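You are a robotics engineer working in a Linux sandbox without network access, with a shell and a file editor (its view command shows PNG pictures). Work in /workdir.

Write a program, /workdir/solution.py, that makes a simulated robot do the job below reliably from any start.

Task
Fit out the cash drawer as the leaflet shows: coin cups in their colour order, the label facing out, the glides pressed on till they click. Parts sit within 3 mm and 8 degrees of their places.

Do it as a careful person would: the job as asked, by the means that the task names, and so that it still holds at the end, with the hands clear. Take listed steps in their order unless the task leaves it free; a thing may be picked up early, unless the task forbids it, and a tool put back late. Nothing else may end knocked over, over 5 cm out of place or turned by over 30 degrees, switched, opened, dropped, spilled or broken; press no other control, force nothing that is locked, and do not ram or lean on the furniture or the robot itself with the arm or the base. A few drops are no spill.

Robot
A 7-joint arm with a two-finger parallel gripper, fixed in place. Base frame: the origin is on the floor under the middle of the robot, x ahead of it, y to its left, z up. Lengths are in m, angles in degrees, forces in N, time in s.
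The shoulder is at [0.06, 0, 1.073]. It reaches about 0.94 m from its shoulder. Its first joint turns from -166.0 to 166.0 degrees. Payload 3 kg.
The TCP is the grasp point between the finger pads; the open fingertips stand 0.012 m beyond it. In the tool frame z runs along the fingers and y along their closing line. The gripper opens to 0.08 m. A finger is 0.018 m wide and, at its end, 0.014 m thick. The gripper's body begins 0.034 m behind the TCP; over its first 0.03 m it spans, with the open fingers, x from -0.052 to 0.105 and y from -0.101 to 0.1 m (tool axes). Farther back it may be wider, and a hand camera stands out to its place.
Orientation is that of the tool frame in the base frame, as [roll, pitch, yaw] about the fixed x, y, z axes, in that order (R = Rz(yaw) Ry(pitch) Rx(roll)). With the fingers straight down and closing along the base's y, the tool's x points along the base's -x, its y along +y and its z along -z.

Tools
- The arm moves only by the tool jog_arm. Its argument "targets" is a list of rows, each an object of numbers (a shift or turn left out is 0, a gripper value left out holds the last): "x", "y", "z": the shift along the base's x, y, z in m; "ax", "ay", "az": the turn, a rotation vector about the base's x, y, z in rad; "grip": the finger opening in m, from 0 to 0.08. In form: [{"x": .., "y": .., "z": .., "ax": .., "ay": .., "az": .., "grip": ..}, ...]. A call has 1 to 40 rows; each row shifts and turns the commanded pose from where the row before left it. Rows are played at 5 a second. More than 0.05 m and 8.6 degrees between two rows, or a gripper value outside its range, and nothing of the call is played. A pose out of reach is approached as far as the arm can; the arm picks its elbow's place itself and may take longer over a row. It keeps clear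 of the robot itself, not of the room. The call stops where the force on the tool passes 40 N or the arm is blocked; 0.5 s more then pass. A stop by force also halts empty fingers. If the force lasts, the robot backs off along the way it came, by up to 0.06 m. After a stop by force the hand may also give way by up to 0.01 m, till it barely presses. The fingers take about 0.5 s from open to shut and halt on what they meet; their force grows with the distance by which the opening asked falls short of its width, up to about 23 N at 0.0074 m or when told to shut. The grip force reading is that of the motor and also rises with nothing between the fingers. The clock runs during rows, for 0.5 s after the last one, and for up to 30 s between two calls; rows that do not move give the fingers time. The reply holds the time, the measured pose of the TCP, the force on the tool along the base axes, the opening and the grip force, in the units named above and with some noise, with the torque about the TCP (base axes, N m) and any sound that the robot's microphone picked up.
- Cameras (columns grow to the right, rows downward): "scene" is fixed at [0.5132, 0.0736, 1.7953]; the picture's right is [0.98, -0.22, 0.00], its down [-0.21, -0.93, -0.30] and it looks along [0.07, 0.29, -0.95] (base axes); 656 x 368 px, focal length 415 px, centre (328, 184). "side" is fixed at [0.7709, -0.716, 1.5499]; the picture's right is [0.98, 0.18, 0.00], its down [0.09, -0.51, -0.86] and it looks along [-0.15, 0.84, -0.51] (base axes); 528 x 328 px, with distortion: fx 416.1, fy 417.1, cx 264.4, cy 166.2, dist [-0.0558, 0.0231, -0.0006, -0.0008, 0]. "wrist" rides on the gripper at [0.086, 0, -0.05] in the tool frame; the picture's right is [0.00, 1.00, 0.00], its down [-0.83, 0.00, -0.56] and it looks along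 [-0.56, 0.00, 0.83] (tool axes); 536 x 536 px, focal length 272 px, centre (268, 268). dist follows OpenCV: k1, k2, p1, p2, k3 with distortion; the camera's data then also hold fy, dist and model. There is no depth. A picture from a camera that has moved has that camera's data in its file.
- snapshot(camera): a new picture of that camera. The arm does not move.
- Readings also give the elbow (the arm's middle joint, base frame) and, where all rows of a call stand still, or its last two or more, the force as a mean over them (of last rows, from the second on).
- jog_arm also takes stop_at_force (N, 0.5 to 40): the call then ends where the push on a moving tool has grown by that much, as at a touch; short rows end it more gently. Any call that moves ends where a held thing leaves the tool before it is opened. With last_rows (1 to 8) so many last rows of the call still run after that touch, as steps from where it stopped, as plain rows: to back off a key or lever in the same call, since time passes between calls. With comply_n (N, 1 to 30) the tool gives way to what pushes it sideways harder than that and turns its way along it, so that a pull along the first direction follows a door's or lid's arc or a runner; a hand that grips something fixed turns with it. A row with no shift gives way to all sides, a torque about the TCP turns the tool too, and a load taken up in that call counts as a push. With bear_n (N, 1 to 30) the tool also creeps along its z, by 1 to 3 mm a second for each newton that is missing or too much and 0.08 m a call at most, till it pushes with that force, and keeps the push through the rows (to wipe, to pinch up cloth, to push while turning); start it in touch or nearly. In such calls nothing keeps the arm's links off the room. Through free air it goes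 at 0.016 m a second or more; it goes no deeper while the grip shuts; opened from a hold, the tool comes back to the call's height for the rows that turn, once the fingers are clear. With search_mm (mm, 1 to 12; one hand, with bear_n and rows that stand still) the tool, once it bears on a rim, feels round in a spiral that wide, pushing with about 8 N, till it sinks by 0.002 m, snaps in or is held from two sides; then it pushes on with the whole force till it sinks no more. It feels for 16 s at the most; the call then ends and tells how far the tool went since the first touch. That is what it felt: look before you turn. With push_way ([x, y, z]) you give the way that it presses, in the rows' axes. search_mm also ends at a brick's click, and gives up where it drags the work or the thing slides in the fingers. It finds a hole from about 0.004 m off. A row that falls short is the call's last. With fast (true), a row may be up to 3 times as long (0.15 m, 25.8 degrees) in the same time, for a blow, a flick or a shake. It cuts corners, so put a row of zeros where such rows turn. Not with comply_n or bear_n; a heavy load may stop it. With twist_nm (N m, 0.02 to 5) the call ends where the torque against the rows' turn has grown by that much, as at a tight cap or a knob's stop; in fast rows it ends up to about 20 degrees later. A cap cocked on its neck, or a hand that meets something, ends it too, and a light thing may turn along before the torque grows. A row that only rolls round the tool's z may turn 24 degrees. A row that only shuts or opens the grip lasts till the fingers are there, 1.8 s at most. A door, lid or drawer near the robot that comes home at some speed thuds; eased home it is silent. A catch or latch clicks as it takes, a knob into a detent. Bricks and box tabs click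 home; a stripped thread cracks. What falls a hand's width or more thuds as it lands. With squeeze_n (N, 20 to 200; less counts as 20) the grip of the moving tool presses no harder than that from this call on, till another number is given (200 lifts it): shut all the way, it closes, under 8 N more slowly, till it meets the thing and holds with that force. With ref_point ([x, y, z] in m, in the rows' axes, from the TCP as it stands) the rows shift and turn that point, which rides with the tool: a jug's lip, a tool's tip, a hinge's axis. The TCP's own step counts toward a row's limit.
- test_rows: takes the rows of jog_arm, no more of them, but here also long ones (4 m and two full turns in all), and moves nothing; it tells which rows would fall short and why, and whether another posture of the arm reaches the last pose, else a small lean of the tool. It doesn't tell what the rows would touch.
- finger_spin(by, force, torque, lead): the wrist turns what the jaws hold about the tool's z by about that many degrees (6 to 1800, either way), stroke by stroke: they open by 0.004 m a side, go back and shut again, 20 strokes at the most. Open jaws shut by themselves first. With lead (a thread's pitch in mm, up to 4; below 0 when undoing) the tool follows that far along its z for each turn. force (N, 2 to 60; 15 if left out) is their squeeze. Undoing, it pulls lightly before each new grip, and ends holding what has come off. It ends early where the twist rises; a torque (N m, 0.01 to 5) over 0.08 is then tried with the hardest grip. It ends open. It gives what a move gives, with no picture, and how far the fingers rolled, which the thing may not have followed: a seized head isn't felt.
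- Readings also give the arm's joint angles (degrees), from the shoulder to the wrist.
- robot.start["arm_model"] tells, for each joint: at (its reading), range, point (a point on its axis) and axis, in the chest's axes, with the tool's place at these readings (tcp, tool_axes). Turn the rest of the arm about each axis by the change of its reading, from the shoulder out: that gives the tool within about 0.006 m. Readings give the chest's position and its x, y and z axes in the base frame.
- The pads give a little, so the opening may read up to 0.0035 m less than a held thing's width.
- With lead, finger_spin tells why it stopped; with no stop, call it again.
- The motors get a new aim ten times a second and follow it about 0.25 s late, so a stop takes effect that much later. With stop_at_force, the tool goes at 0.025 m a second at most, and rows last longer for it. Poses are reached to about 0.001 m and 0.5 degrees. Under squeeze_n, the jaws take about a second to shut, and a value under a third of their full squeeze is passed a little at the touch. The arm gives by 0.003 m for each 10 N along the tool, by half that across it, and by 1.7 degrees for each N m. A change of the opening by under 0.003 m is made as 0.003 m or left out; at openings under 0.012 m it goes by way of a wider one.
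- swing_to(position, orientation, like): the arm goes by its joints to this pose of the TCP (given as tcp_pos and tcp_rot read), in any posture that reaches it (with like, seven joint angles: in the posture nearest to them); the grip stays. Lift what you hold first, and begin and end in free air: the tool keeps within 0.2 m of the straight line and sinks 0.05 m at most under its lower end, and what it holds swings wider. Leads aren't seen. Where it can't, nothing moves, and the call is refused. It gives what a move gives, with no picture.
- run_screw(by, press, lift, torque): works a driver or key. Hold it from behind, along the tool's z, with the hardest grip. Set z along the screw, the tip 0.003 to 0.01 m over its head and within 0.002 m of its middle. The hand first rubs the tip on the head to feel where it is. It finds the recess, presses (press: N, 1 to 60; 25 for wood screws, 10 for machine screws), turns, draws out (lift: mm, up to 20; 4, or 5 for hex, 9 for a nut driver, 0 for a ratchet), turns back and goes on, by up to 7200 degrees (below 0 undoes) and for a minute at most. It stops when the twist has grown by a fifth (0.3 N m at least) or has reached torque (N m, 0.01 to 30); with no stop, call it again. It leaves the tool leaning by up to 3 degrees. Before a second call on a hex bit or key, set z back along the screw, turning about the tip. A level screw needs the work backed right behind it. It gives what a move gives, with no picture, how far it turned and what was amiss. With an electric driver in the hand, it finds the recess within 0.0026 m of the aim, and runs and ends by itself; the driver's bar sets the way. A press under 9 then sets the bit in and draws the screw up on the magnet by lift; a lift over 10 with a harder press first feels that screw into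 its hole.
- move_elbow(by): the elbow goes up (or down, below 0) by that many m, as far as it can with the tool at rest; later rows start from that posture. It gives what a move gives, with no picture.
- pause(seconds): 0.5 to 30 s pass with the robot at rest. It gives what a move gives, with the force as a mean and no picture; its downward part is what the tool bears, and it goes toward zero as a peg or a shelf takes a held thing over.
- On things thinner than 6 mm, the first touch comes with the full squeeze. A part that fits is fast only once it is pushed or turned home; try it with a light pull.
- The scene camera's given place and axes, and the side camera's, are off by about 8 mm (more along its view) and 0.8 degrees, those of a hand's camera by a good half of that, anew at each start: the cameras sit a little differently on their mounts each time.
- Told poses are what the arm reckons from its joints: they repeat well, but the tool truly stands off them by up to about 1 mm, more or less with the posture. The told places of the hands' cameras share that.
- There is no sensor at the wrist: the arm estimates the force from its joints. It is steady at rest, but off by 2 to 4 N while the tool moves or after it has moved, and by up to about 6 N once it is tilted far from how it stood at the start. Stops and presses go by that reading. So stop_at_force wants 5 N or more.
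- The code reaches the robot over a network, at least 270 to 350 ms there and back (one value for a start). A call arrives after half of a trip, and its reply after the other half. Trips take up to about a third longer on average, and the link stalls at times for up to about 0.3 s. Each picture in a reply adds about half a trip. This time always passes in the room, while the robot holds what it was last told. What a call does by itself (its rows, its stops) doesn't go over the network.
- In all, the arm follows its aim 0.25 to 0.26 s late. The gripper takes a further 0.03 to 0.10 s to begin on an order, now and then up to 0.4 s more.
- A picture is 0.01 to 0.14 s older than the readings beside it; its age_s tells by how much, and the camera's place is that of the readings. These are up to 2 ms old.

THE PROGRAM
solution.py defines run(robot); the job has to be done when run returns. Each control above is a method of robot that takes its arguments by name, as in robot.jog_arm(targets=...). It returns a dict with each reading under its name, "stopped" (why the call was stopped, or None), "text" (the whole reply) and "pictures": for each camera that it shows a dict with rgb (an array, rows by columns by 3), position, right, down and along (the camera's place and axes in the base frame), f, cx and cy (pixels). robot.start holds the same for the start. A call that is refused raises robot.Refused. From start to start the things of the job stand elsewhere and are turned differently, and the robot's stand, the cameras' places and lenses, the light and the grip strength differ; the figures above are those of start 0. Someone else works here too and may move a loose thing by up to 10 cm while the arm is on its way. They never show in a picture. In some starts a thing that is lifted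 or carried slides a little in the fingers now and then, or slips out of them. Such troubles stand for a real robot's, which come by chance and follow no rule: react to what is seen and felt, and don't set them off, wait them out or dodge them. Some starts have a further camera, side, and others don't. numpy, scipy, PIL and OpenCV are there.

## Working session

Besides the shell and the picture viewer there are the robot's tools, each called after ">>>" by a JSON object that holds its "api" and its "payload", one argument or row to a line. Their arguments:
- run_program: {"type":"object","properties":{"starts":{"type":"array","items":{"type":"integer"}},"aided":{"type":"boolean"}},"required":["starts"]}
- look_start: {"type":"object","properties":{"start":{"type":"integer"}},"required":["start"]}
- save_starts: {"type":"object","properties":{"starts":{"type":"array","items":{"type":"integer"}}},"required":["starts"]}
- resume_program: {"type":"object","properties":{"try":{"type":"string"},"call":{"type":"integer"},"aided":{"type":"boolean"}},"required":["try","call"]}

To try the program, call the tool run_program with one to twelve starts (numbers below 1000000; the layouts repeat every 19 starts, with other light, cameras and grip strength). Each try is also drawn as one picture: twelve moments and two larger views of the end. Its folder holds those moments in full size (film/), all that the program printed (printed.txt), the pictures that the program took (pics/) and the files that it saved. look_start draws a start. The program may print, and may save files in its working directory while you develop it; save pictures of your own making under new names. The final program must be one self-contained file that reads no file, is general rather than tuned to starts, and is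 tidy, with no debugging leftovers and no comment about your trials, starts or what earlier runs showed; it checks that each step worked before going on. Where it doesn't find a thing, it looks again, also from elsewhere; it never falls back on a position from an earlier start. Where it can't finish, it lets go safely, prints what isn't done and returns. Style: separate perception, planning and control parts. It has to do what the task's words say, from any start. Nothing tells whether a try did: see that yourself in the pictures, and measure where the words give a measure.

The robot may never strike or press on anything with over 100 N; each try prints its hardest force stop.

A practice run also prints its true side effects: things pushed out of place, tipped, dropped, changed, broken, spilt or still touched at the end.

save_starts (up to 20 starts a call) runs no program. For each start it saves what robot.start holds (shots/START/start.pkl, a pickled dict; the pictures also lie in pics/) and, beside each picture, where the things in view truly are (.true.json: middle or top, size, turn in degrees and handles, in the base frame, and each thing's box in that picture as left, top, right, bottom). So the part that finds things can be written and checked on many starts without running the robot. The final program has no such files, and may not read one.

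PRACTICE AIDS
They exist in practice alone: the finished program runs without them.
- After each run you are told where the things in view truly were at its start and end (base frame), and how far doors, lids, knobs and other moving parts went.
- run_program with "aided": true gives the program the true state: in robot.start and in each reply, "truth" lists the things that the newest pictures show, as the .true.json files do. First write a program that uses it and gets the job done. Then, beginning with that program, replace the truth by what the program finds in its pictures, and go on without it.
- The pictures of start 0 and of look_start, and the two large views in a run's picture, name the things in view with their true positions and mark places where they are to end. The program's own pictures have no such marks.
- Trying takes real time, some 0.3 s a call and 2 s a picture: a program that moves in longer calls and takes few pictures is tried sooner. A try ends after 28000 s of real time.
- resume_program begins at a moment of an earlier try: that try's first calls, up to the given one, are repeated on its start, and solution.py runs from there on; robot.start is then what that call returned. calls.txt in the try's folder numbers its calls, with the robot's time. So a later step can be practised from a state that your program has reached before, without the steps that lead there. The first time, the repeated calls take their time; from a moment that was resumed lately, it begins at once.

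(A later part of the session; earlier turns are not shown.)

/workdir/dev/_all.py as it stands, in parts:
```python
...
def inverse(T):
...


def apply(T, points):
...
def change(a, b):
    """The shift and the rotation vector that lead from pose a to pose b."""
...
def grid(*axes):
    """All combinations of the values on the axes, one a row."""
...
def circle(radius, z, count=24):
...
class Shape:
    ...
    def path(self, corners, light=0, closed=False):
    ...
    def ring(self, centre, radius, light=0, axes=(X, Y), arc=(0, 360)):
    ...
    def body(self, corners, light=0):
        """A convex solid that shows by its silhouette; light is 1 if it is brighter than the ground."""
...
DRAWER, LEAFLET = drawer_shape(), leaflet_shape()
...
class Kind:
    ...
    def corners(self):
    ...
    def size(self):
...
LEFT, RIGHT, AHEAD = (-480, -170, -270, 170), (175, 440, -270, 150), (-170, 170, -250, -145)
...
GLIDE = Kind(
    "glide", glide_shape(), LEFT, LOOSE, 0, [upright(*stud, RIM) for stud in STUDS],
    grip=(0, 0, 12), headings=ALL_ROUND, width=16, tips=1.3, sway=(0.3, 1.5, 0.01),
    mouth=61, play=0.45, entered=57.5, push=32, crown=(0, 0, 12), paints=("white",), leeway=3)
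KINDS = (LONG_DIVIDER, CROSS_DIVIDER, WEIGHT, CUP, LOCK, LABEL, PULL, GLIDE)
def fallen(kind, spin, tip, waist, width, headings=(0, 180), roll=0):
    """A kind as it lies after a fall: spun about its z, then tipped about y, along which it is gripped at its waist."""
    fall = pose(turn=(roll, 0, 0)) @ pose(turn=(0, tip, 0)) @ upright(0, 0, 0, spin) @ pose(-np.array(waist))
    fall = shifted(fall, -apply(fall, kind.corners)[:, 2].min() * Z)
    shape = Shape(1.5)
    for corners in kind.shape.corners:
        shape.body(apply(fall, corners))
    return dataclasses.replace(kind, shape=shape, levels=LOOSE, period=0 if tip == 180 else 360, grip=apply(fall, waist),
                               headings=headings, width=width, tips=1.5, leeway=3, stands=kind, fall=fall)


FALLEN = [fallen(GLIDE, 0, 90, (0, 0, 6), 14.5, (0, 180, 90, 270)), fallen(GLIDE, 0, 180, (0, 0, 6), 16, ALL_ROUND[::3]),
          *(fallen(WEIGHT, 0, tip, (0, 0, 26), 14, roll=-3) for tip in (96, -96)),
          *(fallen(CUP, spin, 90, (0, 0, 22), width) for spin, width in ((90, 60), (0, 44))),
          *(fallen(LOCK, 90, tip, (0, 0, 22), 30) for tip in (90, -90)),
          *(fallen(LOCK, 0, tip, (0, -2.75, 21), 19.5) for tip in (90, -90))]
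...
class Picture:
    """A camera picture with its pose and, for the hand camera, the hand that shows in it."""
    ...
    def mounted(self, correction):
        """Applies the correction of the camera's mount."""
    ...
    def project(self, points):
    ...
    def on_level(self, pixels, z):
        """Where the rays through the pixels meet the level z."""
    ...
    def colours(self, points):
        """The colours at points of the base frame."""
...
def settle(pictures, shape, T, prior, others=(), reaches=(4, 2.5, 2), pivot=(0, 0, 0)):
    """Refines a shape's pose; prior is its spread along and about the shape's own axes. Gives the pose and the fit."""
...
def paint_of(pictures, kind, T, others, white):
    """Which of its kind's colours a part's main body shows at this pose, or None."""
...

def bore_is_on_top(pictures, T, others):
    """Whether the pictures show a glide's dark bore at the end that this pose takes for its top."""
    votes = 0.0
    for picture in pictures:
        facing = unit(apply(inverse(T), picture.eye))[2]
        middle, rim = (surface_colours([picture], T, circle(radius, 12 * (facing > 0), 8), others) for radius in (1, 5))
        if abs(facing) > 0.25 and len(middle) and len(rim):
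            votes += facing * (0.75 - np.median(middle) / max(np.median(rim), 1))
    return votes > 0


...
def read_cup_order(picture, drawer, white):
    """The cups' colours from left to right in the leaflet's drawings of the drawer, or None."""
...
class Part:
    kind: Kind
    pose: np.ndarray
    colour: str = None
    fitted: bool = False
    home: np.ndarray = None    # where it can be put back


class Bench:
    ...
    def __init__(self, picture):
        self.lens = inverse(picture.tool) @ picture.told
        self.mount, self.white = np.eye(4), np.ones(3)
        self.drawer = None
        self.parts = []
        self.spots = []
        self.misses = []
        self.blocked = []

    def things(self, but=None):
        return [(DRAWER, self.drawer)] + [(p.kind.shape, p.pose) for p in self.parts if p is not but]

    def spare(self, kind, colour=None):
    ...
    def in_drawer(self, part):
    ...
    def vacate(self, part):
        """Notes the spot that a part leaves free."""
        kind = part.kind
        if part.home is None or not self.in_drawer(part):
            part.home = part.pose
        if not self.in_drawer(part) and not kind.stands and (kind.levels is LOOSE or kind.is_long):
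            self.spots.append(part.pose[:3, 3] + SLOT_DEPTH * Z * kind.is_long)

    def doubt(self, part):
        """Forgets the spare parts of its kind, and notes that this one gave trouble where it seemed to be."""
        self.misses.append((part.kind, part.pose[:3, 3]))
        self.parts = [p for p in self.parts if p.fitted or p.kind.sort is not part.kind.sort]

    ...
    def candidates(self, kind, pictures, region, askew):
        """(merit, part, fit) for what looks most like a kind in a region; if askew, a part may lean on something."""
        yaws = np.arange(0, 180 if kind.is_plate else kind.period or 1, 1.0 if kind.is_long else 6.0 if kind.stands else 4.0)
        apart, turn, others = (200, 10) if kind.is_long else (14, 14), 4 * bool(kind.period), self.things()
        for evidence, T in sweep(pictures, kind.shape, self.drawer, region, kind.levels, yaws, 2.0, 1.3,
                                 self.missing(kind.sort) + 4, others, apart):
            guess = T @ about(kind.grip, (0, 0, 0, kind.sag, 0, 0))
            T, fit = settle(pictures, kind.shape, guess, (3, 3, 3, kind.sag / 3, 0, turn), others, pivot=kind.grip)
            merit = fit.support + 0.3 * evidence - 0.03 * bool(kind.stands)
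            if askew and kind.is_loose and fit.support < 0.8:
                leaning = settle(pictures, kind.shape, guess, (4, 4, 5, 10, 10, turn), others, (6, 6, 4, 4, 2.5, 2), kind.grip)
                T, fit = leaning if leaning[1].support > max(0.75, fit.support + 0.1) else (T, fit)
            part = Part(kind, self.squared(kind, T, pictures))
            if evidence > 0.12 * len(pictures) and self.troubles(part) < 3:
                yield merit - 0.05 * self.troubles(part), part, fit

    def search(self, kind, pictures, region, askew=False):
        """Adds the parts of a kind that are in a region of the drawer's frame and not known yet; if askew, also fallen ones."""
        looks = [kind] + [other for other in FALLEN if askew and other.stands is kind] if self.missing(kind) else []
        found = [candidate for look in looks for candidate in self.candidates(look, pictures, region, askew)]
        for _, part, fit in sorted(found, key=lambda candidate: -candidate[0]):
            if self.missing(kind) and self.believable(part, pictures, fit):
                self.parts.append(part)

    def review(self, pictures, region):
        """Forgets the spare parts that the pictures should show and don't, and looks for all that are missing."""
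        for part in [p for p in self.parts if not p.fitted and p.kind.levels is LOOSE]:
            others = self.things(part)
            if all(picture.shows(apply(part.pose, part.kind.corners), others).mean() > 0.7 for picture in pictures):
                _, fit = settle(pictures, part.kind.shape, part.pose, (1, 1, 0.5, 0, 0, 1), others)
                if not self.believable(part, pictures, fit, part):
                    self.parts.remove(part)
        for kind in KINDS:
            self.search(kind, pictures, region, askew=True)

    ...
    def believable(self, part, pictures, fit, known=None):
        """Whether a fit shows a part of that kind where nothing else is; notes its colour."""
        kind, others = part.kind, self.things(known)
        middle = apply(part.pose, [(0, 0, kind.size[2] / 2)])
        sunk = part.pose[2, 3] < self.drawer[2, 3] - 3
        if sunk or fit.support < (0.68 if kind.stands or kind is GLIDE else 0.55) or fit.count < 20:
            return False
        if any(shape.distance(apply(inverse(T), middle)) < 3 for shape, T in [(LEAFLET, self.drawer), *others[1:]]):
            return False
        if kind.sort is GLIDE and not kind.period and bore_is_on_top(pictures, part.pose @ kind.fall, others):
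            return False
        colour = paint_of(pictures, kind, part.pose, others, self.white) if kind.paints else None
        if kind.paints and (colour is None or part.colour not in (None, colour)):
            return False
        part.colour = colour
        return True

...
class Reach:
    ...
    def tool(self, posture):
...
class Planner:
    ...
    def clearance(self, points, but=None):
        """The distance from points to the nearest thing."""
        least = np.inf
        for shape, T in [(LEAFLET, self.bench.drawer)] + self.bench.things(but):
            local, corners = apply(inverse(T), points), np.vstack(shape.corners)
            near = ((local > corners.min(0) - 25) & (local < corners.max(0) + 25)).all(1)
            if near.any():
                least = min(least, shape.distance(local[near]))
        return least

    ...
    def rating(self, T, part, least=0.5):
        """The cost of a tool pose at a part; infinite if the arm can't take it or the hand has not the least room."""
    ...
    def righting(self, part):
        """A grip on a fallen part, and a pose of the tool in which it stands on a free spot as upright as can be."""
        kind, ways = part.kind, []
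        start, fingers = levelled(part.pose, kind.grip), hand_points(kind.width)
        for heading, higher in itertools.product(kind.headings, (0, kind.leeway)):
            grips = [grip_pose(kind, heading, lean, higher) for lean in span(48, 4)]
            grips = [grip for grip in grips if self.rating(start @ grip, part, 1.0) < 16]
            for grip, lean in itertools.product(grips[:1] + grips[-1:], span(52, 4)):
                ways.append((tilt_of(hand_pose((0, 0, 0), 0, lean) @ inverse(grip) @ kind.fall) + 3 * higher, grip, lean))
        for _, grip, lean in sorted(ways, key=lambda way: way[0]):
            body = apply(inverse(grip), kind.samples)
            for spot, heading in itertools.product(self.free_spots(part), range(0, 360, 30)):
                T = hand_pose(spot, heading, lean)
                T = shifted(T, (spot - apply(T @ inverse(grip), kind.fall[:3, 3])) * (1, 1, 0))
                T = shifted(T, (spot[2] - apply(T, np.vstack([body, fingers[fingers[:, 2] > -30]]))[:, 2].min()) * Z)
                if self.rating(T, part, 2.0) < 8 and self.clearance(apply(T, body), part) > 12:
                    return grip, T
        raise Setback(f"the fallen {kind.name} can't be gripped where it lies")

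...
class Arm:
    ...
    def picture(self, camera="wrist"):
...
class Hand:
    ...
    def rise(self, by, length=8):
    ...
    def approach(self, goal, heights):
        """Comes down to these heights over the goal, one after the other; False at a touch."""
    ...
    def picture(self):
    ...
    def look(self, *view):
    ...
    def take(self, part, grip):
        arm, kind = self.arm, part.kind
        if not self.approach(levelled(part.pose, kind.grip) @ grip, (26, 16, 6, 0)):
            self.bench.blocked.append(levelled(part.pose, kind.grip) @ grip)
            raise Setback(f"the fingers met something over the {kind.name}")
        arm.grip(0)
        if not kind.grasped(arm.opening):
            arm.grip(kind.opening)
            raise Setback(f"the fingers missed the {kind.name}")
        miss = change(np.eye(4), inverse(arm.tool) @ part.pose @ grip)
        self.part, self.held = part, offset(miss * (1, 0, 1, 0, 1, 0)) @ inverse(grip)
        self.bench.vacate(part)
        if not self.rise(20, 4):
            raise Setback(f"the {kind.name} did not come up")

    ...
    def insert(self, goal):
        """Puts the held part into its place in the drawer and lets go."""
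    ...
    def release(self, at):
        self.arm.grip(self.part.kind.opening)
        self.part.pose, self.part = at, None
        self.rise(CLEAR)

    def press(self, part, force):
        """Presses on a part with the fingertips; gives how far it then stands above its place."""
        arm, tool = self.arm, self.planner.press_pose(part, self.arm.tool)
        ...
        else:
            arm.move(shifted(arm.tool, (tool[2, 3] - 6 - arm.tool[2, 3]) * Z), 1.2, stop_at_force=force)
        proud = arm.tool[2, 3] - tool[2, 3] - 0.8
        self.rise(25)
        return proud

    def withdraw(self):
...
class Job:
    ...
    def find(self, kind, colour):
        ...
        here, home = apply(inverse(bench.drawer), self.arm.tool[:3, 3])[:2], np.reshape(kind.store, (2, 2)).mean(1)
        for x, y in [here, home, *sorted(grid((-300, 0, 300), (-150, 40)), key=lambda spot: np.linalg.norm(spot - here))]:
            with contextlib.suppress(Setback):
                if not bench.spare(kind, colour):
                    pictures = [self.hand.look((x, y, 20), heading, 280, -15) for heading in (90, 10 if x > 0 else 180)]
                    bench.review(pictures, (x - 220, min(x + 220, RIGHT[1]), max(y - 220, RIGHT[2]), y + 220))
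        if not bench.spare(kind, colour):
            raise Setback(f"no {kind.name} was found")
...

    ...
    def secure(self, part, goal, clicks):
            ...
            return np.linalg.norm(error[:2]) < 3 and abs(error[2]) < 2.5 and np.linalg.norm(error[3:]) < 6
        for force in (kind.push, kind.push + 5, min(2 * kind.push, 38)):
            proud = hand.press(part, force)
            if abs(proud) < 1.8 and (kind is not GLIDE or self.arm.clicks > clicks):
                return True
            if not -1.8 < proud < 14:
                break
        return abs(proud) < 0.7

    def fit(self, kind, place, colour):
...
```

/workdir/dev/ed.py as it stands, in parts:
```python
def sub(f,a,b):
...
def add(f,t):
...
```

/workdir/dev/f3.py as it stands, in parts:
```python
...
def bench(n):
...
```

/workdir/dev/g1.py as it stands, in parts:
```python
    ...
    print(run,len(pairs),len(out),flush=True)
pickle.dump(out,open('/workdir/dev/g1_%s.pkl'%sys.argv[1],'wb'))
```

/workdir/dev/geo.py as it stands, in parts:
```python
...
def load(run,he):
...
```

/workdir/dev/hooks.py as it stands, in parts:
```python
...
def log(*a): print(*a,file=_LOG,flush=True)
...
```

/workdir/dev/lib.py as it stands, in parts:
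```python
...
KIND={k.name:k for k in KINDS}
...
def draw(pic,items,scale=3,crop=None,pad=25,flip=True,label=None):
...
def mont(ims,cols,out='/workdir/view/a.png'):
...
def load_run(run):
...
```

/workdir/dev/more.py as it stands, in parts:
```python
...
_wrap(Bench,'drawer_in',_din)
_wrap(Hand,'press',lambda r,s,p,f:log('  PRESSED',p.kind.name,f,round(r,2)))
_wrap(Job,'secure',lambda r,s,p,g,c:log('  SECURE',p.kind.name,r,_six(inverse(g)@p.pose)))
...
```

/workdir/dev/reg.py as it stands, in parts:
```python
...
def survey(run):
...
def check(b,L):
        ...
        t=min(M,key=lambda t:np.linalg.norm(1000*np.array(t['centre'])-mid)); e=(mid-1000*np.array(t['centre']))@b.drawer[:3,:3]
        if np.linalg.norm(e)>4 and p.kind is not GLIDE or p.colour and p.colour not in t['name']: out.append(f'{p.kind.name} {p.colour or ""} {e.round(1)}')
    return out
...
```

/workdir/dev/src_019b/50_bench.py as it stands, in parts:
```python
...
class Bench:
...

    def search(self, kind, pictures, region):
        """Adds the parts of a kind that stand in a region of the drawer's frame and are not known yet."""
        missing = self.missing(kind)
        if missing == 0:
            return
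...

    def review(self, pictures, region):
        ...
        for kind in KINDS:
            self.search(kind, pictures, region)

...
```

```bash
cd /workdir; cat dev/ed.py; cat > /tmp/e1.py <<'E'
import sys; sys.path.insert(0,'/workdir/dev')
from ed import *
sub('25_kinds','''        shape.body(apply(fall, corners))
''','''        shape.body(apply(fall, corners))
    for height, radius in ((0, 8), (12, 6.85)) if kind is GLIDE else ():
        shape.ring(apply(fall, height * Z), radius, axes=fall[:3, :2].T)
''')
sub('25_kinds','entered=57.5, push=32,','entered=57.5, push=20,')
sub('45_colours','''def bore_is_on_top(''','''def outshines_ground(picture, middle):
    """Whether what the picture shows at a glide's middle is whiter than all round it."""
    across = np.linalg.svd((middle - picture.eye)[None])[2][1:]
    inner, outer = (picture.colours(middle + circle(radius, 0)[:, :2] @ across).min(1) for radius in (4.5, 13))
    return np.percentile(inner, 75) > 1.12 * np.percentile(outer, 65)


def bore_is_on_top(''')
sub('50_bench','''        self.blocked = []
''','''        self.blocked = []
        self.upset = set()
''')
sub('50_bench','''        kind = part.kind
        if part.home is None or not self.in_drawer(part):
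            part.home = part.pose
''','''        kind = part.kind
        if part.home is None or not self.in_drawer(part):
            part.home = part.pose
''')
sub('50_bench','''    def doubt(self, part):
        """Forgets the spare parts of its kind, and notes that this one gave trouble where it seemed to be."""
''','''    def occupy(self, point):
        self.spots = [spot for spot in self.spots if np.linalg.norm((spot - point)[:2]) > 25]

    def doubt(self, part):
        """Forgets the spare parts of its kind, and notes that this one gave trouble where it seemed to be."""
        if part.handled:
            self.upset.add(part.kind.sort)
''')
sub('50_bench','''    fitted: bool = False
''','''    handled: bool = False
    fitted: bool = False
''')
sub('50_bench','''        return [(DRAWER, self.drawer)] + [''','''        return [(DRAWER, self.drawer), (LEAFLET, self.drawer)] + [''')
sub('50_bench','''    def search(self, kind, pictures, region, askew=False):
        """Adds the parts of a kind that are in a region of the drawer's frame and not known yet; if askew, also fallen ones."""
''','''    def search(self, kind, pictures, region):
        """Adds the parts of a kind that are in a region of the drawer's frame and not known yet, also fallen ones."""
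        askew = kind in self.upset
''')
sub('50_bench','self.search(kind, pictures, region, askew=True)','self.search(kind, pictures, region)')
sub('50_bench','''        middle = apply(part.pose, [(0, 0, kind.size[2] / 2)])
''','''        middle = apply(part.pose, [kind.shape.corners[0].mean(0)])
''')
sub('50_bench','''for shape, T in [(LEAFLET, self.drawer), *others[1:]]):
            return False
        if kind.sort is GLIDE and not kind.period and bore_is_on_top(pictures, part.pose @ kind.fall, others):
            return False
''','''for shape, T in others[known is not None:]):
            return False
        if kind.sort is GLIDE and (not all(outshines_ground(picture, middle[0]) for picture in pictures)
                                   or not kind.period and bore_is_on_top(pictures, part.pose @ kind.fall, others)):
            return False
''')
sub('60_planning','in [(LEAFLET, self.bench.drawer)] + self.bench.things(but):','in self.bench.things(but):')
sub('60_planning','if self.rating(T, part, 2.0) < 8 and','if self.rating(T, part, 5.0) < 8 and')
sub('75_hand','''        arm, kind = self.arm, part.kind
        if not self.approach(levelled''','''        arm, kind, part.handled = self.arm, part.kind, True
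        if not self.approach(levelled''')
sub('75_hand','''        self.part.pose, self.part = at, None
''','''        self.bench.occupy(at[:3, 3])
        self.part.pose, self.part = at, None
''')
sub('75_hand','''        """Presses on a part with the fingertips; gives how far it then stands above its place."""''',
'''        """Presses on a part with the fingertips; gives how far it then stands above its place, and how far they slid."""''')
sub('75_hand','''        proud = arm.tool[2, 3] - tool[2, 3] - 0.8
        self.rise(25)
        return proud
''','''        error = change(tool, arm.tool)
        self.rise(25)
        return error[2] - 0.8, np.linalg.norm(error[:2])
''')
sub('80_job','''        for force in (kind.push, kind.push + 5, min(2 * kind.push, 38)):
            proud = hand.press(part, force)
''','''        for force in kind.push * np.array([1.0, 1.35, 1.75]):
            proud, slide = hand.press(part, float(force))
''')
sub('80_job','''            if not -1.8 < proud < 14:
                break
        return abs(proud) < 0.7
''','''            if not -1.8 < proud < 14 or slide > 4:
                return False
        return abs(proud) < 0.7
''')
sub('80_job','''        for x, y in [here, home, *sorted(grid((-300, 0, 300), (-150, 40)), key=lambda spot: np.linalg.norm(spot - here))]:
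            with contextlib.suppress(Setback):
                if not bench.spare(kind, colour):
                    pictures = [self.hand.look((x, y, 20), heading, 280, -15) for heading in (90, 10 if x > 0 else 180)]
                    bench.review(pictures, (x - 220, min(x + 220, RIGHT[1]), max(y - 220, RIGHT[2]), y + 220))
''','''        around = sorted(grid((-300, 0, 300), (-150, 40)), key=lambda spot: np.linalg.norm(spot - here))
        for looks, (x, y) in enumerate([here, home, *around]):
            if bench.spare(kind, colour):
                break
            if looks > 1:
                bench.upset.add(kind)
            with contextlib.suppress(Setback):
                pictures = [self.hand.look((x, y, 20), heading, 280, -15) for heading in (90, 10 if x > 0 else 180)]
                bench.review(pictures, (x - 220, min(x + 220, RIGHT[1]), max(y - 220, RIGHT[2]), y + 220))
''')
E
python /tmp/e1.py; grep -n "things()\[1:\]\|others\[1:\]" src/*.py; grep -h "PRESSED" runs/01[789]*/log.txt | awk '{k=$2; f=$(NF-1); c[k" "f]++} END{for(x in c) print x, c[x]}' | sort
```

```text
def sub(f,a,b):
    f='/workdir/src/'+f; s=open(f).read(); assert s.count(a)==1,(f,a,s.count(a)); open(f,'w').write(s.replace(a,b))
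def add(f,t):
    f='/workdir/src/'+f; open(f,'a').write(t)
src/50_bench.py:120:        if any(shape.distance(apply(inverse(T), middle)) < 3 for shape, T in [(LEAFLET, self.drawer), *others[1:]]):
src/50_bench.py:175:        T, fit = sight_drawer(picture, self.drawer, np.repeat([0.7, 0.08], 3), self.things()[1:])
cross 10 33
glide 32 36
label 10 6
label 15 5
label 20 1
lock 20 10
long 10 11
pull 20 9Traceback (most recent call last):
  File "/tmp/e1.py", line 3, in <module>
    sub('25_kinds','''        shape.body(apply(fall, corners))
    ~~~^^^^^^^^^^^^^^^^^^^^^^^^^^^^^^^^^^^^^^^^^^^^^^^^^^^^^^^
    ''','''        shape.body(apply(fall, corners))
    ^^^^^^^^^^^^^^^^^^^^^^^^^^^^^^^^^^^^^^^^^^^^^^^
        for height, radius in ((0, 8), (12, 6.85)) if kind is GLIDE else ():
        ^^^^^^^^^^^^^^^^^^^^^^^^^^^^^^^^^^^^^^^^^^^^^^^^^^^^^^^^^^^^^^^^^^^^
            shape.ring(apply(fall, height * Z), radius, axes=fall[:3, :2].T)
            ^^^^^^^^^^^^^^^^^^^^^^^^^^^^^^^^^^^^^^^^^^^^^^^^^^^^^^^^^^^^^^^^
    ''')
    ^^^^
  File "/workdir/dev/ed.py", line 2, in sub
    f='/workdir/src/'+f; s=open(f).read(); assert s.count(a)==1,(f,a,s.count(a)); open(f,'w').write(s.replace(a,b))
                           ~~~~^^^
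FileNotFoundError: [Errno 2] No such file or directory: '/workdir/src/25_kinds'
```

```bash
cd /workdir; sed -i "s|f='/workdir/src/'+f; s=|f='/workdir/src/'+f.removesuffix('.py')+'.py'; s=|" dev/ed.py; sed -i 's|kind.push \* np.array(\[1.0, 1.35, 1.75\])|(kind.push, kind.push + 7.5, kind.push + 15)|; s|hand.press(part, float(force))|hand.press(part, force)|' /tmp/e1.py; python /tmp/e1.py; sed -i "s|log('  PRESSED',p.kind.name,f,round(r,2))|log('  PRESSED',p.kind.name,f,np.round(r,2))|" dev/more.py; cd dev; ls ../runs | tr '\n' ' '; (timeout 570 python reg.py 015_start{0,1,2,3,4,5,6,7,8,9,10,11,12} 2>&1 | grep -v Error | tail -5; true) ; cat sm.py
```

```text
002_start2 003_start0 004_start0 005_start0 006_start0 007_start1 007_start2 007_start3 007_start4 007_start5 007_start6 007_start7 007_start8 008_start0 009_start0 009_start10 010_start10 011_start10 012_start10 013_start10 014_start10 015_start0 015_start20 015_start21 015_start22 015_start25 015_start4 016_start11 017_start1 017_start11 017_start2 017_start3 017_start5 017_start6 018_start11 019_start12 019_start13 019_start15 019_start7 019_start8 019_start9 020_start1 020_start2 020_start3 021_start3 022_start1 023_start4 023_start5 023_start6     b,pics,L=survey(run)
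             ~~~~~~^^^^^
  File "/workdir/dev/reg.py", line 11, in survey
    R=pickle.load(open(f'/workdir/runs/{run}/data.pkl','rb'))
                  ~~~~^^^^^^^^^^^^^^^^^^^^^^^^^^^^^^^^^^^^^^
import sys,re,glob
# sm.py runprefix : one line per anomaly
for d in sorted(glob.glob('/workdir/runs/'+sys.argv[1]+'*'),key=lambda s:int(s.split('start')[-1])):
    L=open(d+'/log.txt').read().split('\n'); name=d.split('/')[-1]; out=[]; kind=''; blocked=0; call=''; pr=[]; t=0
    for l in L:
        m=re.match(r'\[(\d+)\]',l)
        if m: call=m.group(1)
        m=re.search(r' t=([\d.]+)',l)
        if m: t=float(m.group(1))
        if 'TAKEN' in l: kind=l.split('TAKEN ')[1].split(' [')[0].replace(' None',''); blocked=0; c0=call
        if l.startswith('[') and "'stop_at_force': 8" in l and 'force on the tool' in l: blocked+=1
        if 'search_mm' in l: out.append(f'{call}:feel {kind}')
        if 'INSERTED' in l and blocked>(1 if 'label' not in l else 0): out.append(f'{call}:{kind} {blocked} touches')
        if 'SETBACK in' in l and not re.search('in (fetch|set_down) ',l) or 'in fetch' in l and 'gripped' in l: out.append(f'{call}:'+l.split('SETBACK in ')[1])
        if 'left the tool' in l: out.append(f'{call}:SLIP {kind} '+l.split('F [')[0].split('  ')[-1])
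        if 'passed its limit' in l or 'blocked' in l: out.append(f'{call}:HARD '+l.split('|')[-1][:70])
        if 'SECURE' in l and 'False' in l: out.append(f'{call}:'+l.strip()[:70])
        if 'SET DOWN' in l: out.append(f'{call}:stopover')
        if 'in_hand' in l:
            v=[float(x) for x in re.search(r'in_hand \[(.*?)\]',l).group(1).split()]
            if abs(v[2])>1.6: out.append(f'{call}:slide {kind} {v[2]} '+l.split(']',2)[-1][-42:])
        if 'PRESSED' in l: pr.append(float(l.split()[-1]))
        if 'heard' in l and 'snap' not in l: out.append(f'{call}:'+l[l.index('heard'):][:30])
        if 'SURVEY' in l and not l.endswith('19'): out.append(l.strip())
        if 'Traceback' in l: out.append('CRASH')
    snaps=sum('heard: snap' in l for l in L)
    print(name,f'calls {call} t {t:.0f} snaps {snaps} presses {len(pr)} [{min(pr or [0])},{max(pr or [0])}]',open(d+'/printed.txt').read().strip()[-160:].replace('\n',' '))
    for o in out: print('     ',o)
```

```bash
cd /workdir/dev; sed -i "s|if 'PRESSED' in l: pr.append(float(l.split()\[-1\]))|if 'PRESSED' in l:\n            v=[float(x) for x in l[l.index('[')+1:-1].split()]; pr.append(v[0])\n            if v[1]>2.5 or '.5 [' in l: out.append(f'{call}:'+l.strip())|" sm.py
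cat > reg2.py <<'E'
from reg import *
import re
for run in sys.argv[1:]:
    b,pics,L=survey(run)
    for k in KINDS: b.search(k,pics[k.store],k.store)
    res=check(b,L); order=read_cup_order(pics[LEAFLET][0],b.drawer,b.white); del pics
    R=pickle.load(open(f'/workdir/runs/{run}/data.pkl','rb')); bad=[]; n=0; i=None; ok={}
    for l in open(f'/workdir/runs/{run}/log.txt'):
        m=re.search(r'pic (\d+)',l)
        if m: i=int(m.group(1))
        if l.startswith('  refit') and ' True' in l: ok[i]=1
    for i in ok:
        d=R['shots'][i]; name,T=d['overlay'][0]; k=KIND[name]
        if not k.paints or run>='020' and k is GLIDE: continue
        p=Picture(d,d['tool'],d['opening']).mounted(R['mount']); part=Part(k,T); b.parts=[part]; n+=1
        _,fit=settle([p],k.shape,T,(1,1,.4,0,0,1),b.things(part))
        if not b.believable(part,[p],fit,part): bad.append((i,name,round(fit.support,2),paint_of([p],k,T,b.things(part),b.white)))
    print(run,res,'' if order==('yellow','red','green','blue') else order,n,bad,flush=True)
E
(timeout 575 python reg2.py 015_start0 015_start20 015_start21 015_start22 015_start25 015_start4 016_start11 017_start1 017_start11 017_start2 017_start3 020_start1 020_start2 & timeout 575 python reg2.py 017_start5 017_start6 019_start12 019_start13 019_start15 019_start7 019_start8 019_start9 020_start3 023_start4 023_start5 023_start6 & wait) 2>&1 | cut -c1-300
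```

```text
015_start0 ['MISSING glide', 'note weight brass [-0.5 -0.2  0. ]', 'note weight brass [0.2 0.2 0. ]', 'note weight brass [-0.2  0.9  0. ]', 'note weight brass [-0.8 -0.7  0. ]', 'lock brass [ 0.1 -0.7 -0.4]', 'glide white [114.3 -17.1  -0.4]', 'glide white [-0.4 -0.7 -0.4]', 'glide white [140.7 238.
017_start5 ['note weight brass [ 0.2  0.2 -0.6]', 'note weight brass [ 0.3 -0.1 -0.6]', 'note weight brass [-0.1  0.5 -0.6]', 'note weight brass [ 0.1  0.5 -0.6]', 'lock brass [ 0.6  0.5 -1. ]', 'glide white [10.5 68.9 -1. ]', 'glide white [109.3 164.   -1. ]', 'glide white [-0.6 -0.2 -1. ]', 'glide
015_start20 ['note weight brass [-0.4  0.5  0.4]', 'note weight brass [-0.2  1.1  0.4]', 'note weight brass [-0.4  0.5  0.4]', 'note weight brass [-0.5 -0.1  0.4]', 'lock brass [ 0.6  0.5 -0.1]', 'glide white [-1.5 73.9 -0.1]', 'glide white [108.9 199.5  -0.1]', 'glide white [-0.2  0.4 -0.1]', 'glid
017_start6 ['note weight brass [ 0.  -0.2 -0.5]', 'note weight brass [ 0.5 -0.2 -0.5]', 'note weight brass [ 0.7  0.4 -0.5]', 'note weight brass [ 0.5  0.5 -0.5]', 'lock brass [ 1.   0.4 -1. ]', 'glide white [  1.5 -44.2  -1. ]', 'glide white [ -1.1 122.9  -1. ]', 'glide white [ 0.4 -0.4 -1. ]', 'gl
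015_start21 ['note weight brass [ 0.  -1.2 -0.6]', 'note weight brass [-0.2 -0.5 -0.6]', 'note weight brass [-0.4 -0.1 -0.6]', 'note weight brass [-0.6 -1.1 -0.6]', 'lock brass [ 0.3 -0.9 -1.1]', 'glide white [-8.2 37.8 -1.1]', 'glide white [ 0.5 -0.9 -1.1]', 'glide white [102.6 157.6  -1.1]', 'glid
019_start12 ['note weight brass [-0.5 -0.3 -0.8]', 'note weight brass [-0.9  0.1 -0.8]', 'note weight brass [-0.7 -0.6 -0.8]', 'note weight brass [-0.2  0.1 -0.8]', 'lock brass [ 0.1 -0.1 -1.2]', 'glide white [62.8 85.2 -1.2]', 'glide white [-0.  -0.5 -1.2]', 'glide white [ -9.2 -56.2  -1.2]', 'glid
015_start22 ['note weight brass [ 0.4 -0.1 -0.1]', 'note weight brass [-0.1 -0.2 -0.1]', 'note weight brass [ 0.3  0.1 -0.1]', 'note weight brass [ 0.1 -0.2 -0.1]', 'lock brass [ 0.4 -0.1 -0.6]', 'glide white [104.7 225.4  -0.6]', 'glide white [ 0.7  0.3 -0.6]', 'glide white [  7.5 171.   -0.6]', 'g
019_start13 ['note weight brass [-0.9  0.2 -0.2]', 'note weight brass [-0.1  0.1 -0.2]', 'note weight brass [-0.5 -0.4 -0.2]', 'note weight brass [-0.2  0.2 -0.2]', 'lock brass [ 0.1 -0.2 -0.6]', 'glide white [-45.7 287.8  -0.6]', 'glide white [-123.6  167.5   -0.6]', 'glide white [-41.8  19.5  -0.6
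015_start25 ['note weight brass [-0.7 -0.4 -0.3]', 'note weight brass [-1.1 -0.3 -0.3]', 'note weight brass [-0.4 -0.2 -0.3]', 'note weight brass [-0.7 -0.3 -0.3]', 'lock brass [-0.1 -0.2 -0.7]', 'glide white [-1.1 -1.  -0.7]', 'glide white [ -0.2 -44.8  -0.7]', 'glide white [ 135.2 -139.6   -0.7]',
019_start15 ['note weight brass [-1.4  0.7 -0.9]', 'note weight brass [-2.4  0.3 -0.9]', 'note weight brass [-2.3  0.8 -0.9]', 'note weight brass [-2.9 -0.2 -0.9]', 'lock brass [-0.8  0.4 -1.3]', 'glide white [-1.3 -1.2 -1.3]', 'glide white [-46.7 252.2  -1.3]', 'glide white [-114.6   63.7   -1.3]',
015_start4 ['note weight brass [-0.3  1.7  0.3]', 'note weight brass [-0.   1.5  0.3]', 'note weight brass [-0.2  1.9  0.3]', 'note weight brass [-0.5  1.5  0.3]', 'lock brass [-0.5  2.2 -0.2]', 'glide white [ -4.9 109.3  -0.2]', 'glide white [-1.7  1.  -0.2]', 'glide white [ 0.4 60.8 -0.2]', 'glide
019_start7 ['note weight brass [ 1.6 -0.3 -0.8]', 'note weight brass [ 1.4 -0.6 -0.8]', 'note weight brass [ 1.  -0.4 -0.8]', 'note weight brass [ 1.3 -0.3 -0.8]', 'lock brass [ 1.2 -1.  -1.3]', 'glide white [  4.7 118.1  -1.3]', 'glide white [ 0.9  0.4 -1.3]', 'glide white [ 5.  56.4 -1.3]', 'glide
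016_start11 ['note weight brass [-0.7  1.6 -0.2]', 'note weight brass [-0.6  1.  -0.2]', 'note weight brass [-1.   1.2 -0.2]', 'note weight brass [ 0.2  0.9 -0.2]', 'lock brass [-0.6  0.9 -0.6]', 'glide white [-31.1 264.1  -0.6]', 'glide white [ 42.2 282.4  -0.6]', 'glide white [-93.8 179.3  -0.6]',
019_start8 ['note weight brass [0.  1.3 0.5]', 'note weight brass [-0.2  0.7  0.5]', 'note weight brass [-0.5  0.9  0.5]', 'note weight brass [0.1 1.2 0.5]', 'lock brass [-0.3  0.9  0.1]', 'glide white [ 82.5 196.5   0.1]', 'glide white [12.2 70.8  0.1]', 'glide white [-0.6  1.4  0.1]', 'glide white
017_start1 ['note weight brass [-0.9  0.2 -0.3]', 'note weight brass [-0.7  0.2 -0.3]', 'note weight brass [-1.2 -0.3 -0.3]', 'note weight brass [-0.6  0.4 -0.3]', 'lock brass [ 0.5 -0.4 -0.7]', 'glide white [-2.2 72.5 -0.7]', 'glide white [108.  198.5  -0.7]', 'glide white [-0.9 -0.9 -0.7]', 'glide
019_start9 ['note weight brass [-0.5 -0.5 -0.9]', 'note weight brass [-0.3 -1.  -0.9]', 'note weight brass [-0.7 -0.9 -0.9]', 'note weight brass [-0.1 -0.8 -0.9]', 'lock brass [-0.3 -0.2 -1.3]', 'glide white [  -5.5 -108.4   -1.3]', 'glide white [ 0.2 -1.4 -1.3]', 'glide white [151.2  85.7  -1.3]', 
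017_start11 ['note weight brass [-0.8  1.4 -0.6]', 'note weight brass [-0.5  0.9 -0.6]', 'note weight brass [-1.   1.3 -0.6]', 'note weight brass [-0.1  0.8 -0.6]', 'lock brass [-0.6  0.9 -1.1]', 'glide white [-31.1 264.   -1.1]', 'glide white [-0.9  0.1 -1.1]', 'glide white [-93.8 179.6  -1.1]', 'g
020_start3 ['note weight brass [ 0.2 -0.6 -0. ]', 'note weight brass [-0.1 -0.9 -0. ]', 'note weight brass [ 0.4 -0.2 -0. ]', 'note weight brass [-0.3 -0.8 -0. ]', 'lock brass [ 0.4 -0.7 -0.5]', 'glide white [ 0.5 -0.1 -0.5]', 'glide white [  7.2 169.9  -0.5]', 'glide white [104.2 224.9  -0.5]', 'gl
017_start2 ['note weight brass [-0.1  0.3  0.1]', 'note weight brass [-0.4  0.9  0.1]', 'note weight brass [-0.2  0.7  0.1]', 'note weight brass [-0.6  0.8  0.1]', 'lock brass [ 0.1  0.3 -0.3]', 'glide white [101.9 158.9  -0.3]', 'glide white [ 11.2 167.4  -0.3]', 'glide white [-8.9 39.1 -0.3]', 'gl
023_start4 ['note weight brass [-0.3  1.5  0.8]', 'note weight brass [-0.1  1.5  0.8]', 'note weight brass [-0.4  1.3  0.8]', 'note weight brass [-0.2  1.9  0.8]', 'lock brass [-0.5  1.7  0.3]', 'glide white [ -5.1 109.8   0.3]', 'glide white [ 0.5 61.   0.3]', 'glide white [-1.7  1.   0.3]', 'glide
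017_start3 ['note weight brass [ 0.1 -0.3 -0.6]', 'note weight brass [ 0.  -0.5 -0.6]', 'note weight brass [-0.3 -0.9 -0.6]', 'note weight brass [-0.  -0.6 -0.6]', 'lock brass [ 0.5 -0.6 -1. ]', 'glide white [-5.6 49.1 -1. ]', 'glide white [ 0.6 -0.  -1. ]', 'glide white [104.3 224.6  -1. ]', 'glide
023_start5 ['note weight brass [ 0.3  0.2 -0.7]', 'note weight brass [ 0.4 -0.  -0.7]', 'note weight brass [ 0.   0.4 -0.7]', 'note weight brass [-0.   0.6 -0.7]', 'lock brass [ 0.6  0.5 -1.2]', 'glide white [10.5 69.1 -1.2]', 'glide white [-0.8 -0.1 -1.2]', 'glide white [109.3 164.2  -1.2]', 'glide
020_start1 ['note weight brass [-0.7  0.2 -0.5]', 'note weight brass [-0.7  0.1 -0.5]', 'note weight brass [-1.1 -0.3 -0.5]', 'note weight brass [-0.6  0.3 -0.5]', 'lock brass [ 0.3 -0.6 -0.9]', 'glide white [-2.4 72.7 -0.9]', 'glide white [108.1 198.7  -0.9]', 'glide white [-1.1 -1.  -0.9]', 'glide
023_start6 ['note weight brass [-0.  -0.1 -0.1]', 'note weight brass [ 0.4 -0.3 -0.1]', 'note weight brass [ 0.8  0.4 -0.1]', 'note weight brass [ 0.4  0.5 -0.1]', 'lock brass [ 0.7  0.5 -0.6]', 'glide white [  1.9 -44.1  -0.6]', 'glide white [ -0.5 122.3  -0.6]', 'glide white [ 0.9 -0.4 -0.6]', 'gl
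020_start2 ['note weight brass [-0.3  0.5 -0.1]', 'note weight brass [-0.1  0.8 -0.1]', 'note weight brass [-0.1  1.9 -0.1]', 'note weight brass [-0.6  0.7 -0.1]', 'lock brass [ 0.   0.4 -0.6]', 'glide white [102.  158.9  -0.6]', 'glide white [ 11.2 167.3  -0.6]', 'glide white [-9.1 39.2 -0.6]', 'gl
```

```bash
cd /workdir/dev; sed -i "s|or p.colour and p.colour not in|or p.kind is CUP and p.colour not in|" reg.py
(timeout 575 python reg2.py 015_start0 015_start20 015_start21 015_start22 015_start25 015_start4 016_start11 017_start1 017_start11 017_start2 017_start3 020_start1 020_start2 & timeout 575 python reg2.py 017_start5 017_start6 019_start12 019_start13 019_start15 019_start7 019_start8 019_start9 020_start3 023_start4 023_start5 023_start6 & wait) 2>&1 | cut -c1-200
```

```text
017_start5 []  21 []
015_start0 ['MISSING glide']  25 [(68, 'glide', np.float64(0.57), 'white'), (74, 'glide', np.float64(0.57), 'white'), (77, 'glide', np.float64(0.56), 'white')]
017_start6 []  22 []
015_start20 []  17 []
015_start21 []  22 []
019_start12 []  23 []
019_start13 []  17 []
015_start22 []  26 []
019_start15 []  20 []
015_start25 []  20 []
019_start7 []  0 []
015_start4 []  26 []
019_start8 []  24 []
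016_start11 []  0 []
019_start9 []  22 []
017_start1 []  21 []
020_start3 []  7 []
017_start11 []  23 []
023_start4 []  1 []
017_start2 []  22 []
023_start5 []  4 [(67, 'lock', np.float64(0.11), None), (68, 'lock', np.float64(0.12), None)]
017_start3 []  21 []
023_start6 []  0 []
020_start1 []  7 []
020_start2 []  8 []
```

```bash
cd /workdir/dev; cat > g4.py <<'E'
from reg import *
run='015_start0'; b,pics,L=survey(run); R,P=load_run(run)
for k in KINDS[:-1]: b.search(k,pics[k.store],k.store)
ims=[]
for m,p,f in b.candidates(GLIDE,pics[LEFT],LEFT,False):
    ok=b.believable(p,pics[LEFT],f); print((inverse(b.drawer)@p.pose)[:3,3],round(m,2),round(f.support,2),f.count,ok)
    if f.support>.5: ims+=[draw(q,[(GLIDE.shape,p.pose)],scale=150,pad=12) for q in pics[LEFT]]
for i in (68,74,77): ims.append(draw(P[i],[(GLIDE.shape,P[i].d['overlay'][0][1])],scale=300,pad=20))
mont(ims,6)
E
python g4.py; grep "refit glide" ../runs/015_start0/log.txt | cut -c1-170
```

```text
[-298.  -189.1   18. ] 0.88 0.65 98 False
[-253.66 -179.64   18.  ] 1.03 0.83 125 True
[-368.37 -163.28   18.  ] 0.98 0.79 119 True
[-227.32   76.31   18.  ] 0.96 0.79 120 True
[-202.07   98.      6.  ] 0.52 0.44 67 False
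  refit glide True [ 0.13  0.12  0.   -0.    0.   -0.  ] [(np.float64(0.88), 67), (np.float64(0.88), 67)] est-true [114.44 -16.94  -0.43] tilt 0
  refit glide False [0. 0. 0. 0. 0. 0.] [(np.float64(0.08), 6)] est-true [ 69.98 -26.52  -0.43] tilt 0
  refit glide True [ 0.04  0.42  0.09 -0.   -0.    0.  ] [(np.float64(0.89), 68), (np.float64(0.89), 68)] est-true [-0.33 -0.49 -0.34] tilt 0
  refit glide False [0. 0. 0. 0. 0. 0.] [(np.float64(0.49), 38), (np.float64(0.49), 38)] est-true [-530.7  -192.11  -35.43] tilt 0
  refit glide True [-0.12  0.83 -0.02 -0.   -0.    0.  ] [(np.float64(0.56), 43), (np.float64(0.56), 43), (np.float64(0.23), 18)] est-true [-530.46 -190.94  -35.45] tilt 
  refit glide False [0. 0. 0. 0. 0. 0.] [(np.float64(0.55), 42), (np.float64(0.49), 38)] est-true [-531.38 -192.24  -35.43] tilt 0
  refit glide True [-1.3   0.29  0.    0.   -0.    0.  ] [(np.float64(0.43), 33), (np.float64(0.58), 45)] est-true [-532.48 -191.9   -35.43] tilt 0
  refit glide True [-0.76  0.35 -0.09  0.   -0.    0.  ] [(np.float64(0.45), 35), (np.float64(0.56), 43)] est-true [-534.4  -193.2   -35.53] tilt 0
```

View /workdir/view/a.png

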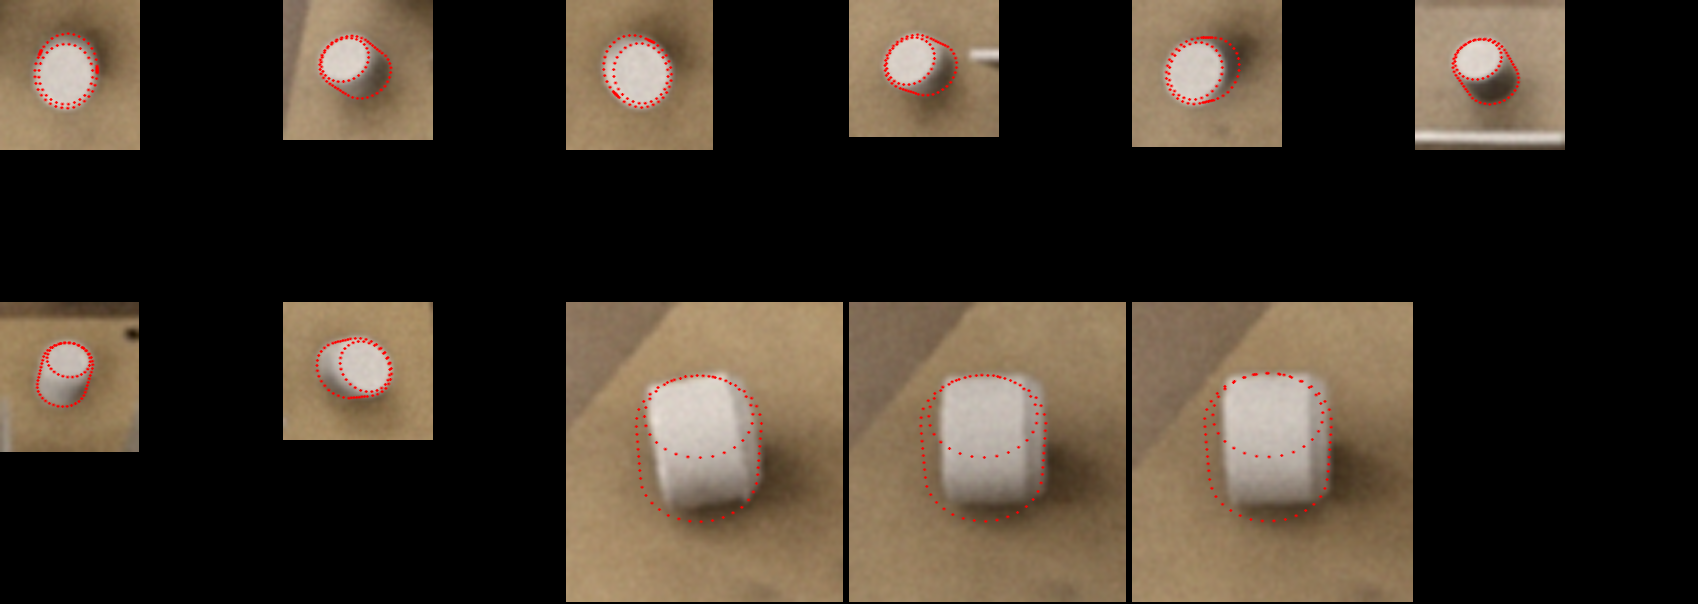

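```bash
cd /workdir/dev; python - <<'E'
from ed import *
sub('50_bench','fit.support < (0.68 if kind.stands or kind is GLIDE else 0.55)','fit.support < (0.68 if kind.sort in self.upset and (kind.stands or kind is GLIDE) else 0.55)')
E
cat > g5.py <<'E'
from reg import *
import re
ims=[]; LOOK=[GLIDE]+FALLEN
for run in sys.argv[2:]:
    R,P=load_run(run); b,pics,L=survey(run)
    for k in KINDS[:-1]: b.search(k,pics[k.store],k.store)
    b.upset.add(GLIDE); base=list(b.parts)
    lines=open(f'/workdir/runs/{run}/log.txt').read().split('\n'); idx=[]; pairs=[]
    for l in lines:
        m=re.search(r'pic (\d+)',l)
        if m: idx.append(int(m.group(1)))
        if 'REVIEW' in l: pairs.append(idx[-2:])
    for pr in pairs[:42:1+len(pairs)//20]:
        ps=[P[i] for i in pr]; x,y=apply(inverse(b.drawer),ps[0].on_level(ps[0].centre,b.drawer[2,3]+20))[:2]
        b.parts=list(base); b.search(GLIDE,ps,(x - 220, min(x + 220, RIGHT[1]), max(y - 220, RIGHT[2]), y + 220))
        for part in b.parts[len(base):]:
            two=[]
            for p in ps:
                c=np.clip(p.project(apply(part.pose,[(0,0,6)]))[0].round().astype(int),18,517)
                two.append(draw(p,[],scale=2.2,crop=(c[0]-18,c[1]-18,c[0]+18,c[1]+18),label=['UP','SIDE','DOWN'][LOOK.index(part.kind)] if p is ps[0] else f'z{(inverse(b.drawer)@part.pose)[2,3]:.0f}'))
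            ims.append(np.hstack(two))
        for p in ps: p._gradients={}
pickle.dump(ims,open(sys.argv[1],'wb'))
E
(timeout 570 python g5.py /tmp/a.pkl 023_start4 023_start6 & timeout 570 python g5.py /tmp/b.pkl 023_start5 022_start1 & wait); python -c "
from lib import *
mont(pickle.load(open('/tmp/a.pkl','rb'))+pickle.load(open('/tmp/b.pkl','rb')),11)"
```

```text
(no output)
```

View /workdir/view/a.png

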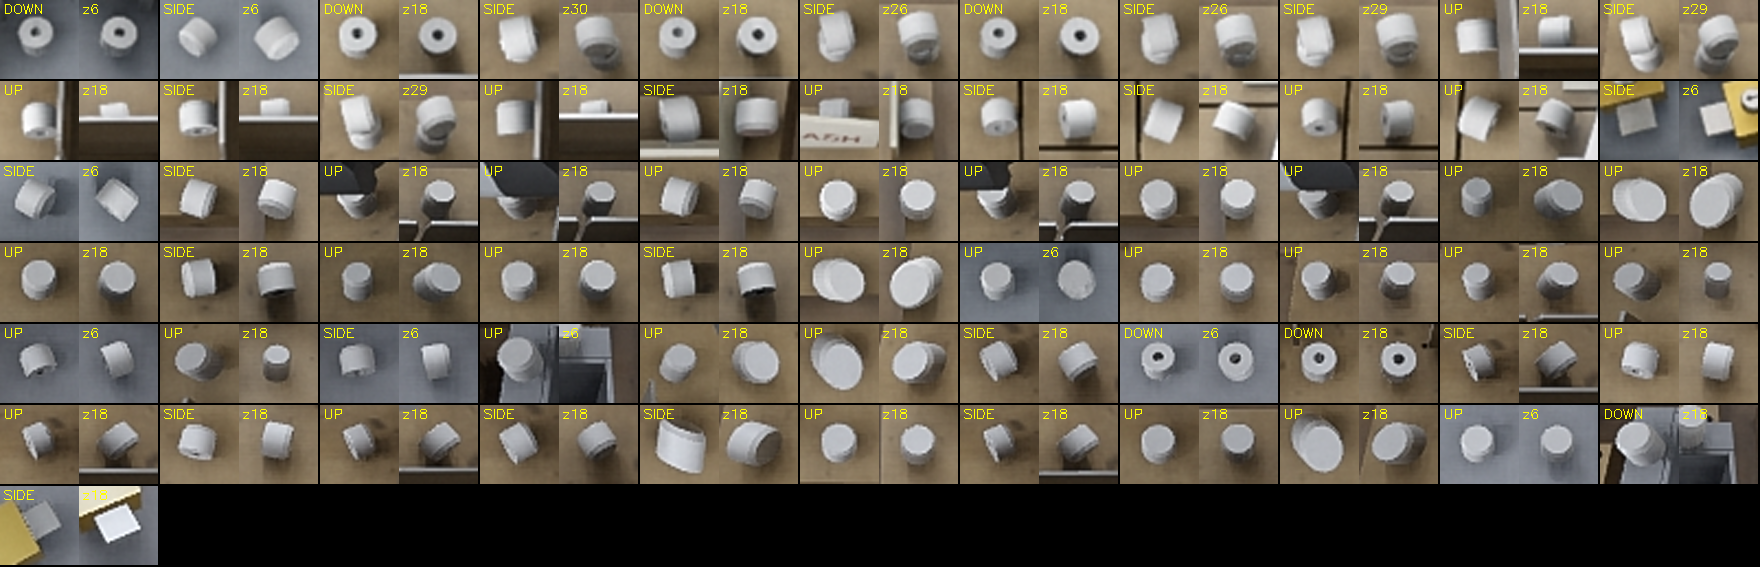

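```bash
cd /workdir/dev; python - <<'E'
from ed import *
sub('50_bench',"if askew and kind.is_loose and fit.support < 0.8:","if askew and kind.is_loose and kind.sort is not GLIDE and fit.support < 0.8:")
sub('50_bench',"merit = fit.support + 0.3 * evidence - 0.03 * bool(kind.stands)","merit = fit.support + 0.3 * evidence")
E
(timeout 570 python g5.py /tmp/a.pkl 023_start4 023_start6 & timeout 570 python g5.py /tmp/b.pkl 023_start5 022_start1 & wait); python -c "
from lib import *
mont(pickle.load(open('/tmp/a.pkl','rb'))+pickle.load(open('/tmp/b.pkl','rb')),11)"
```

```text
(no output)
```

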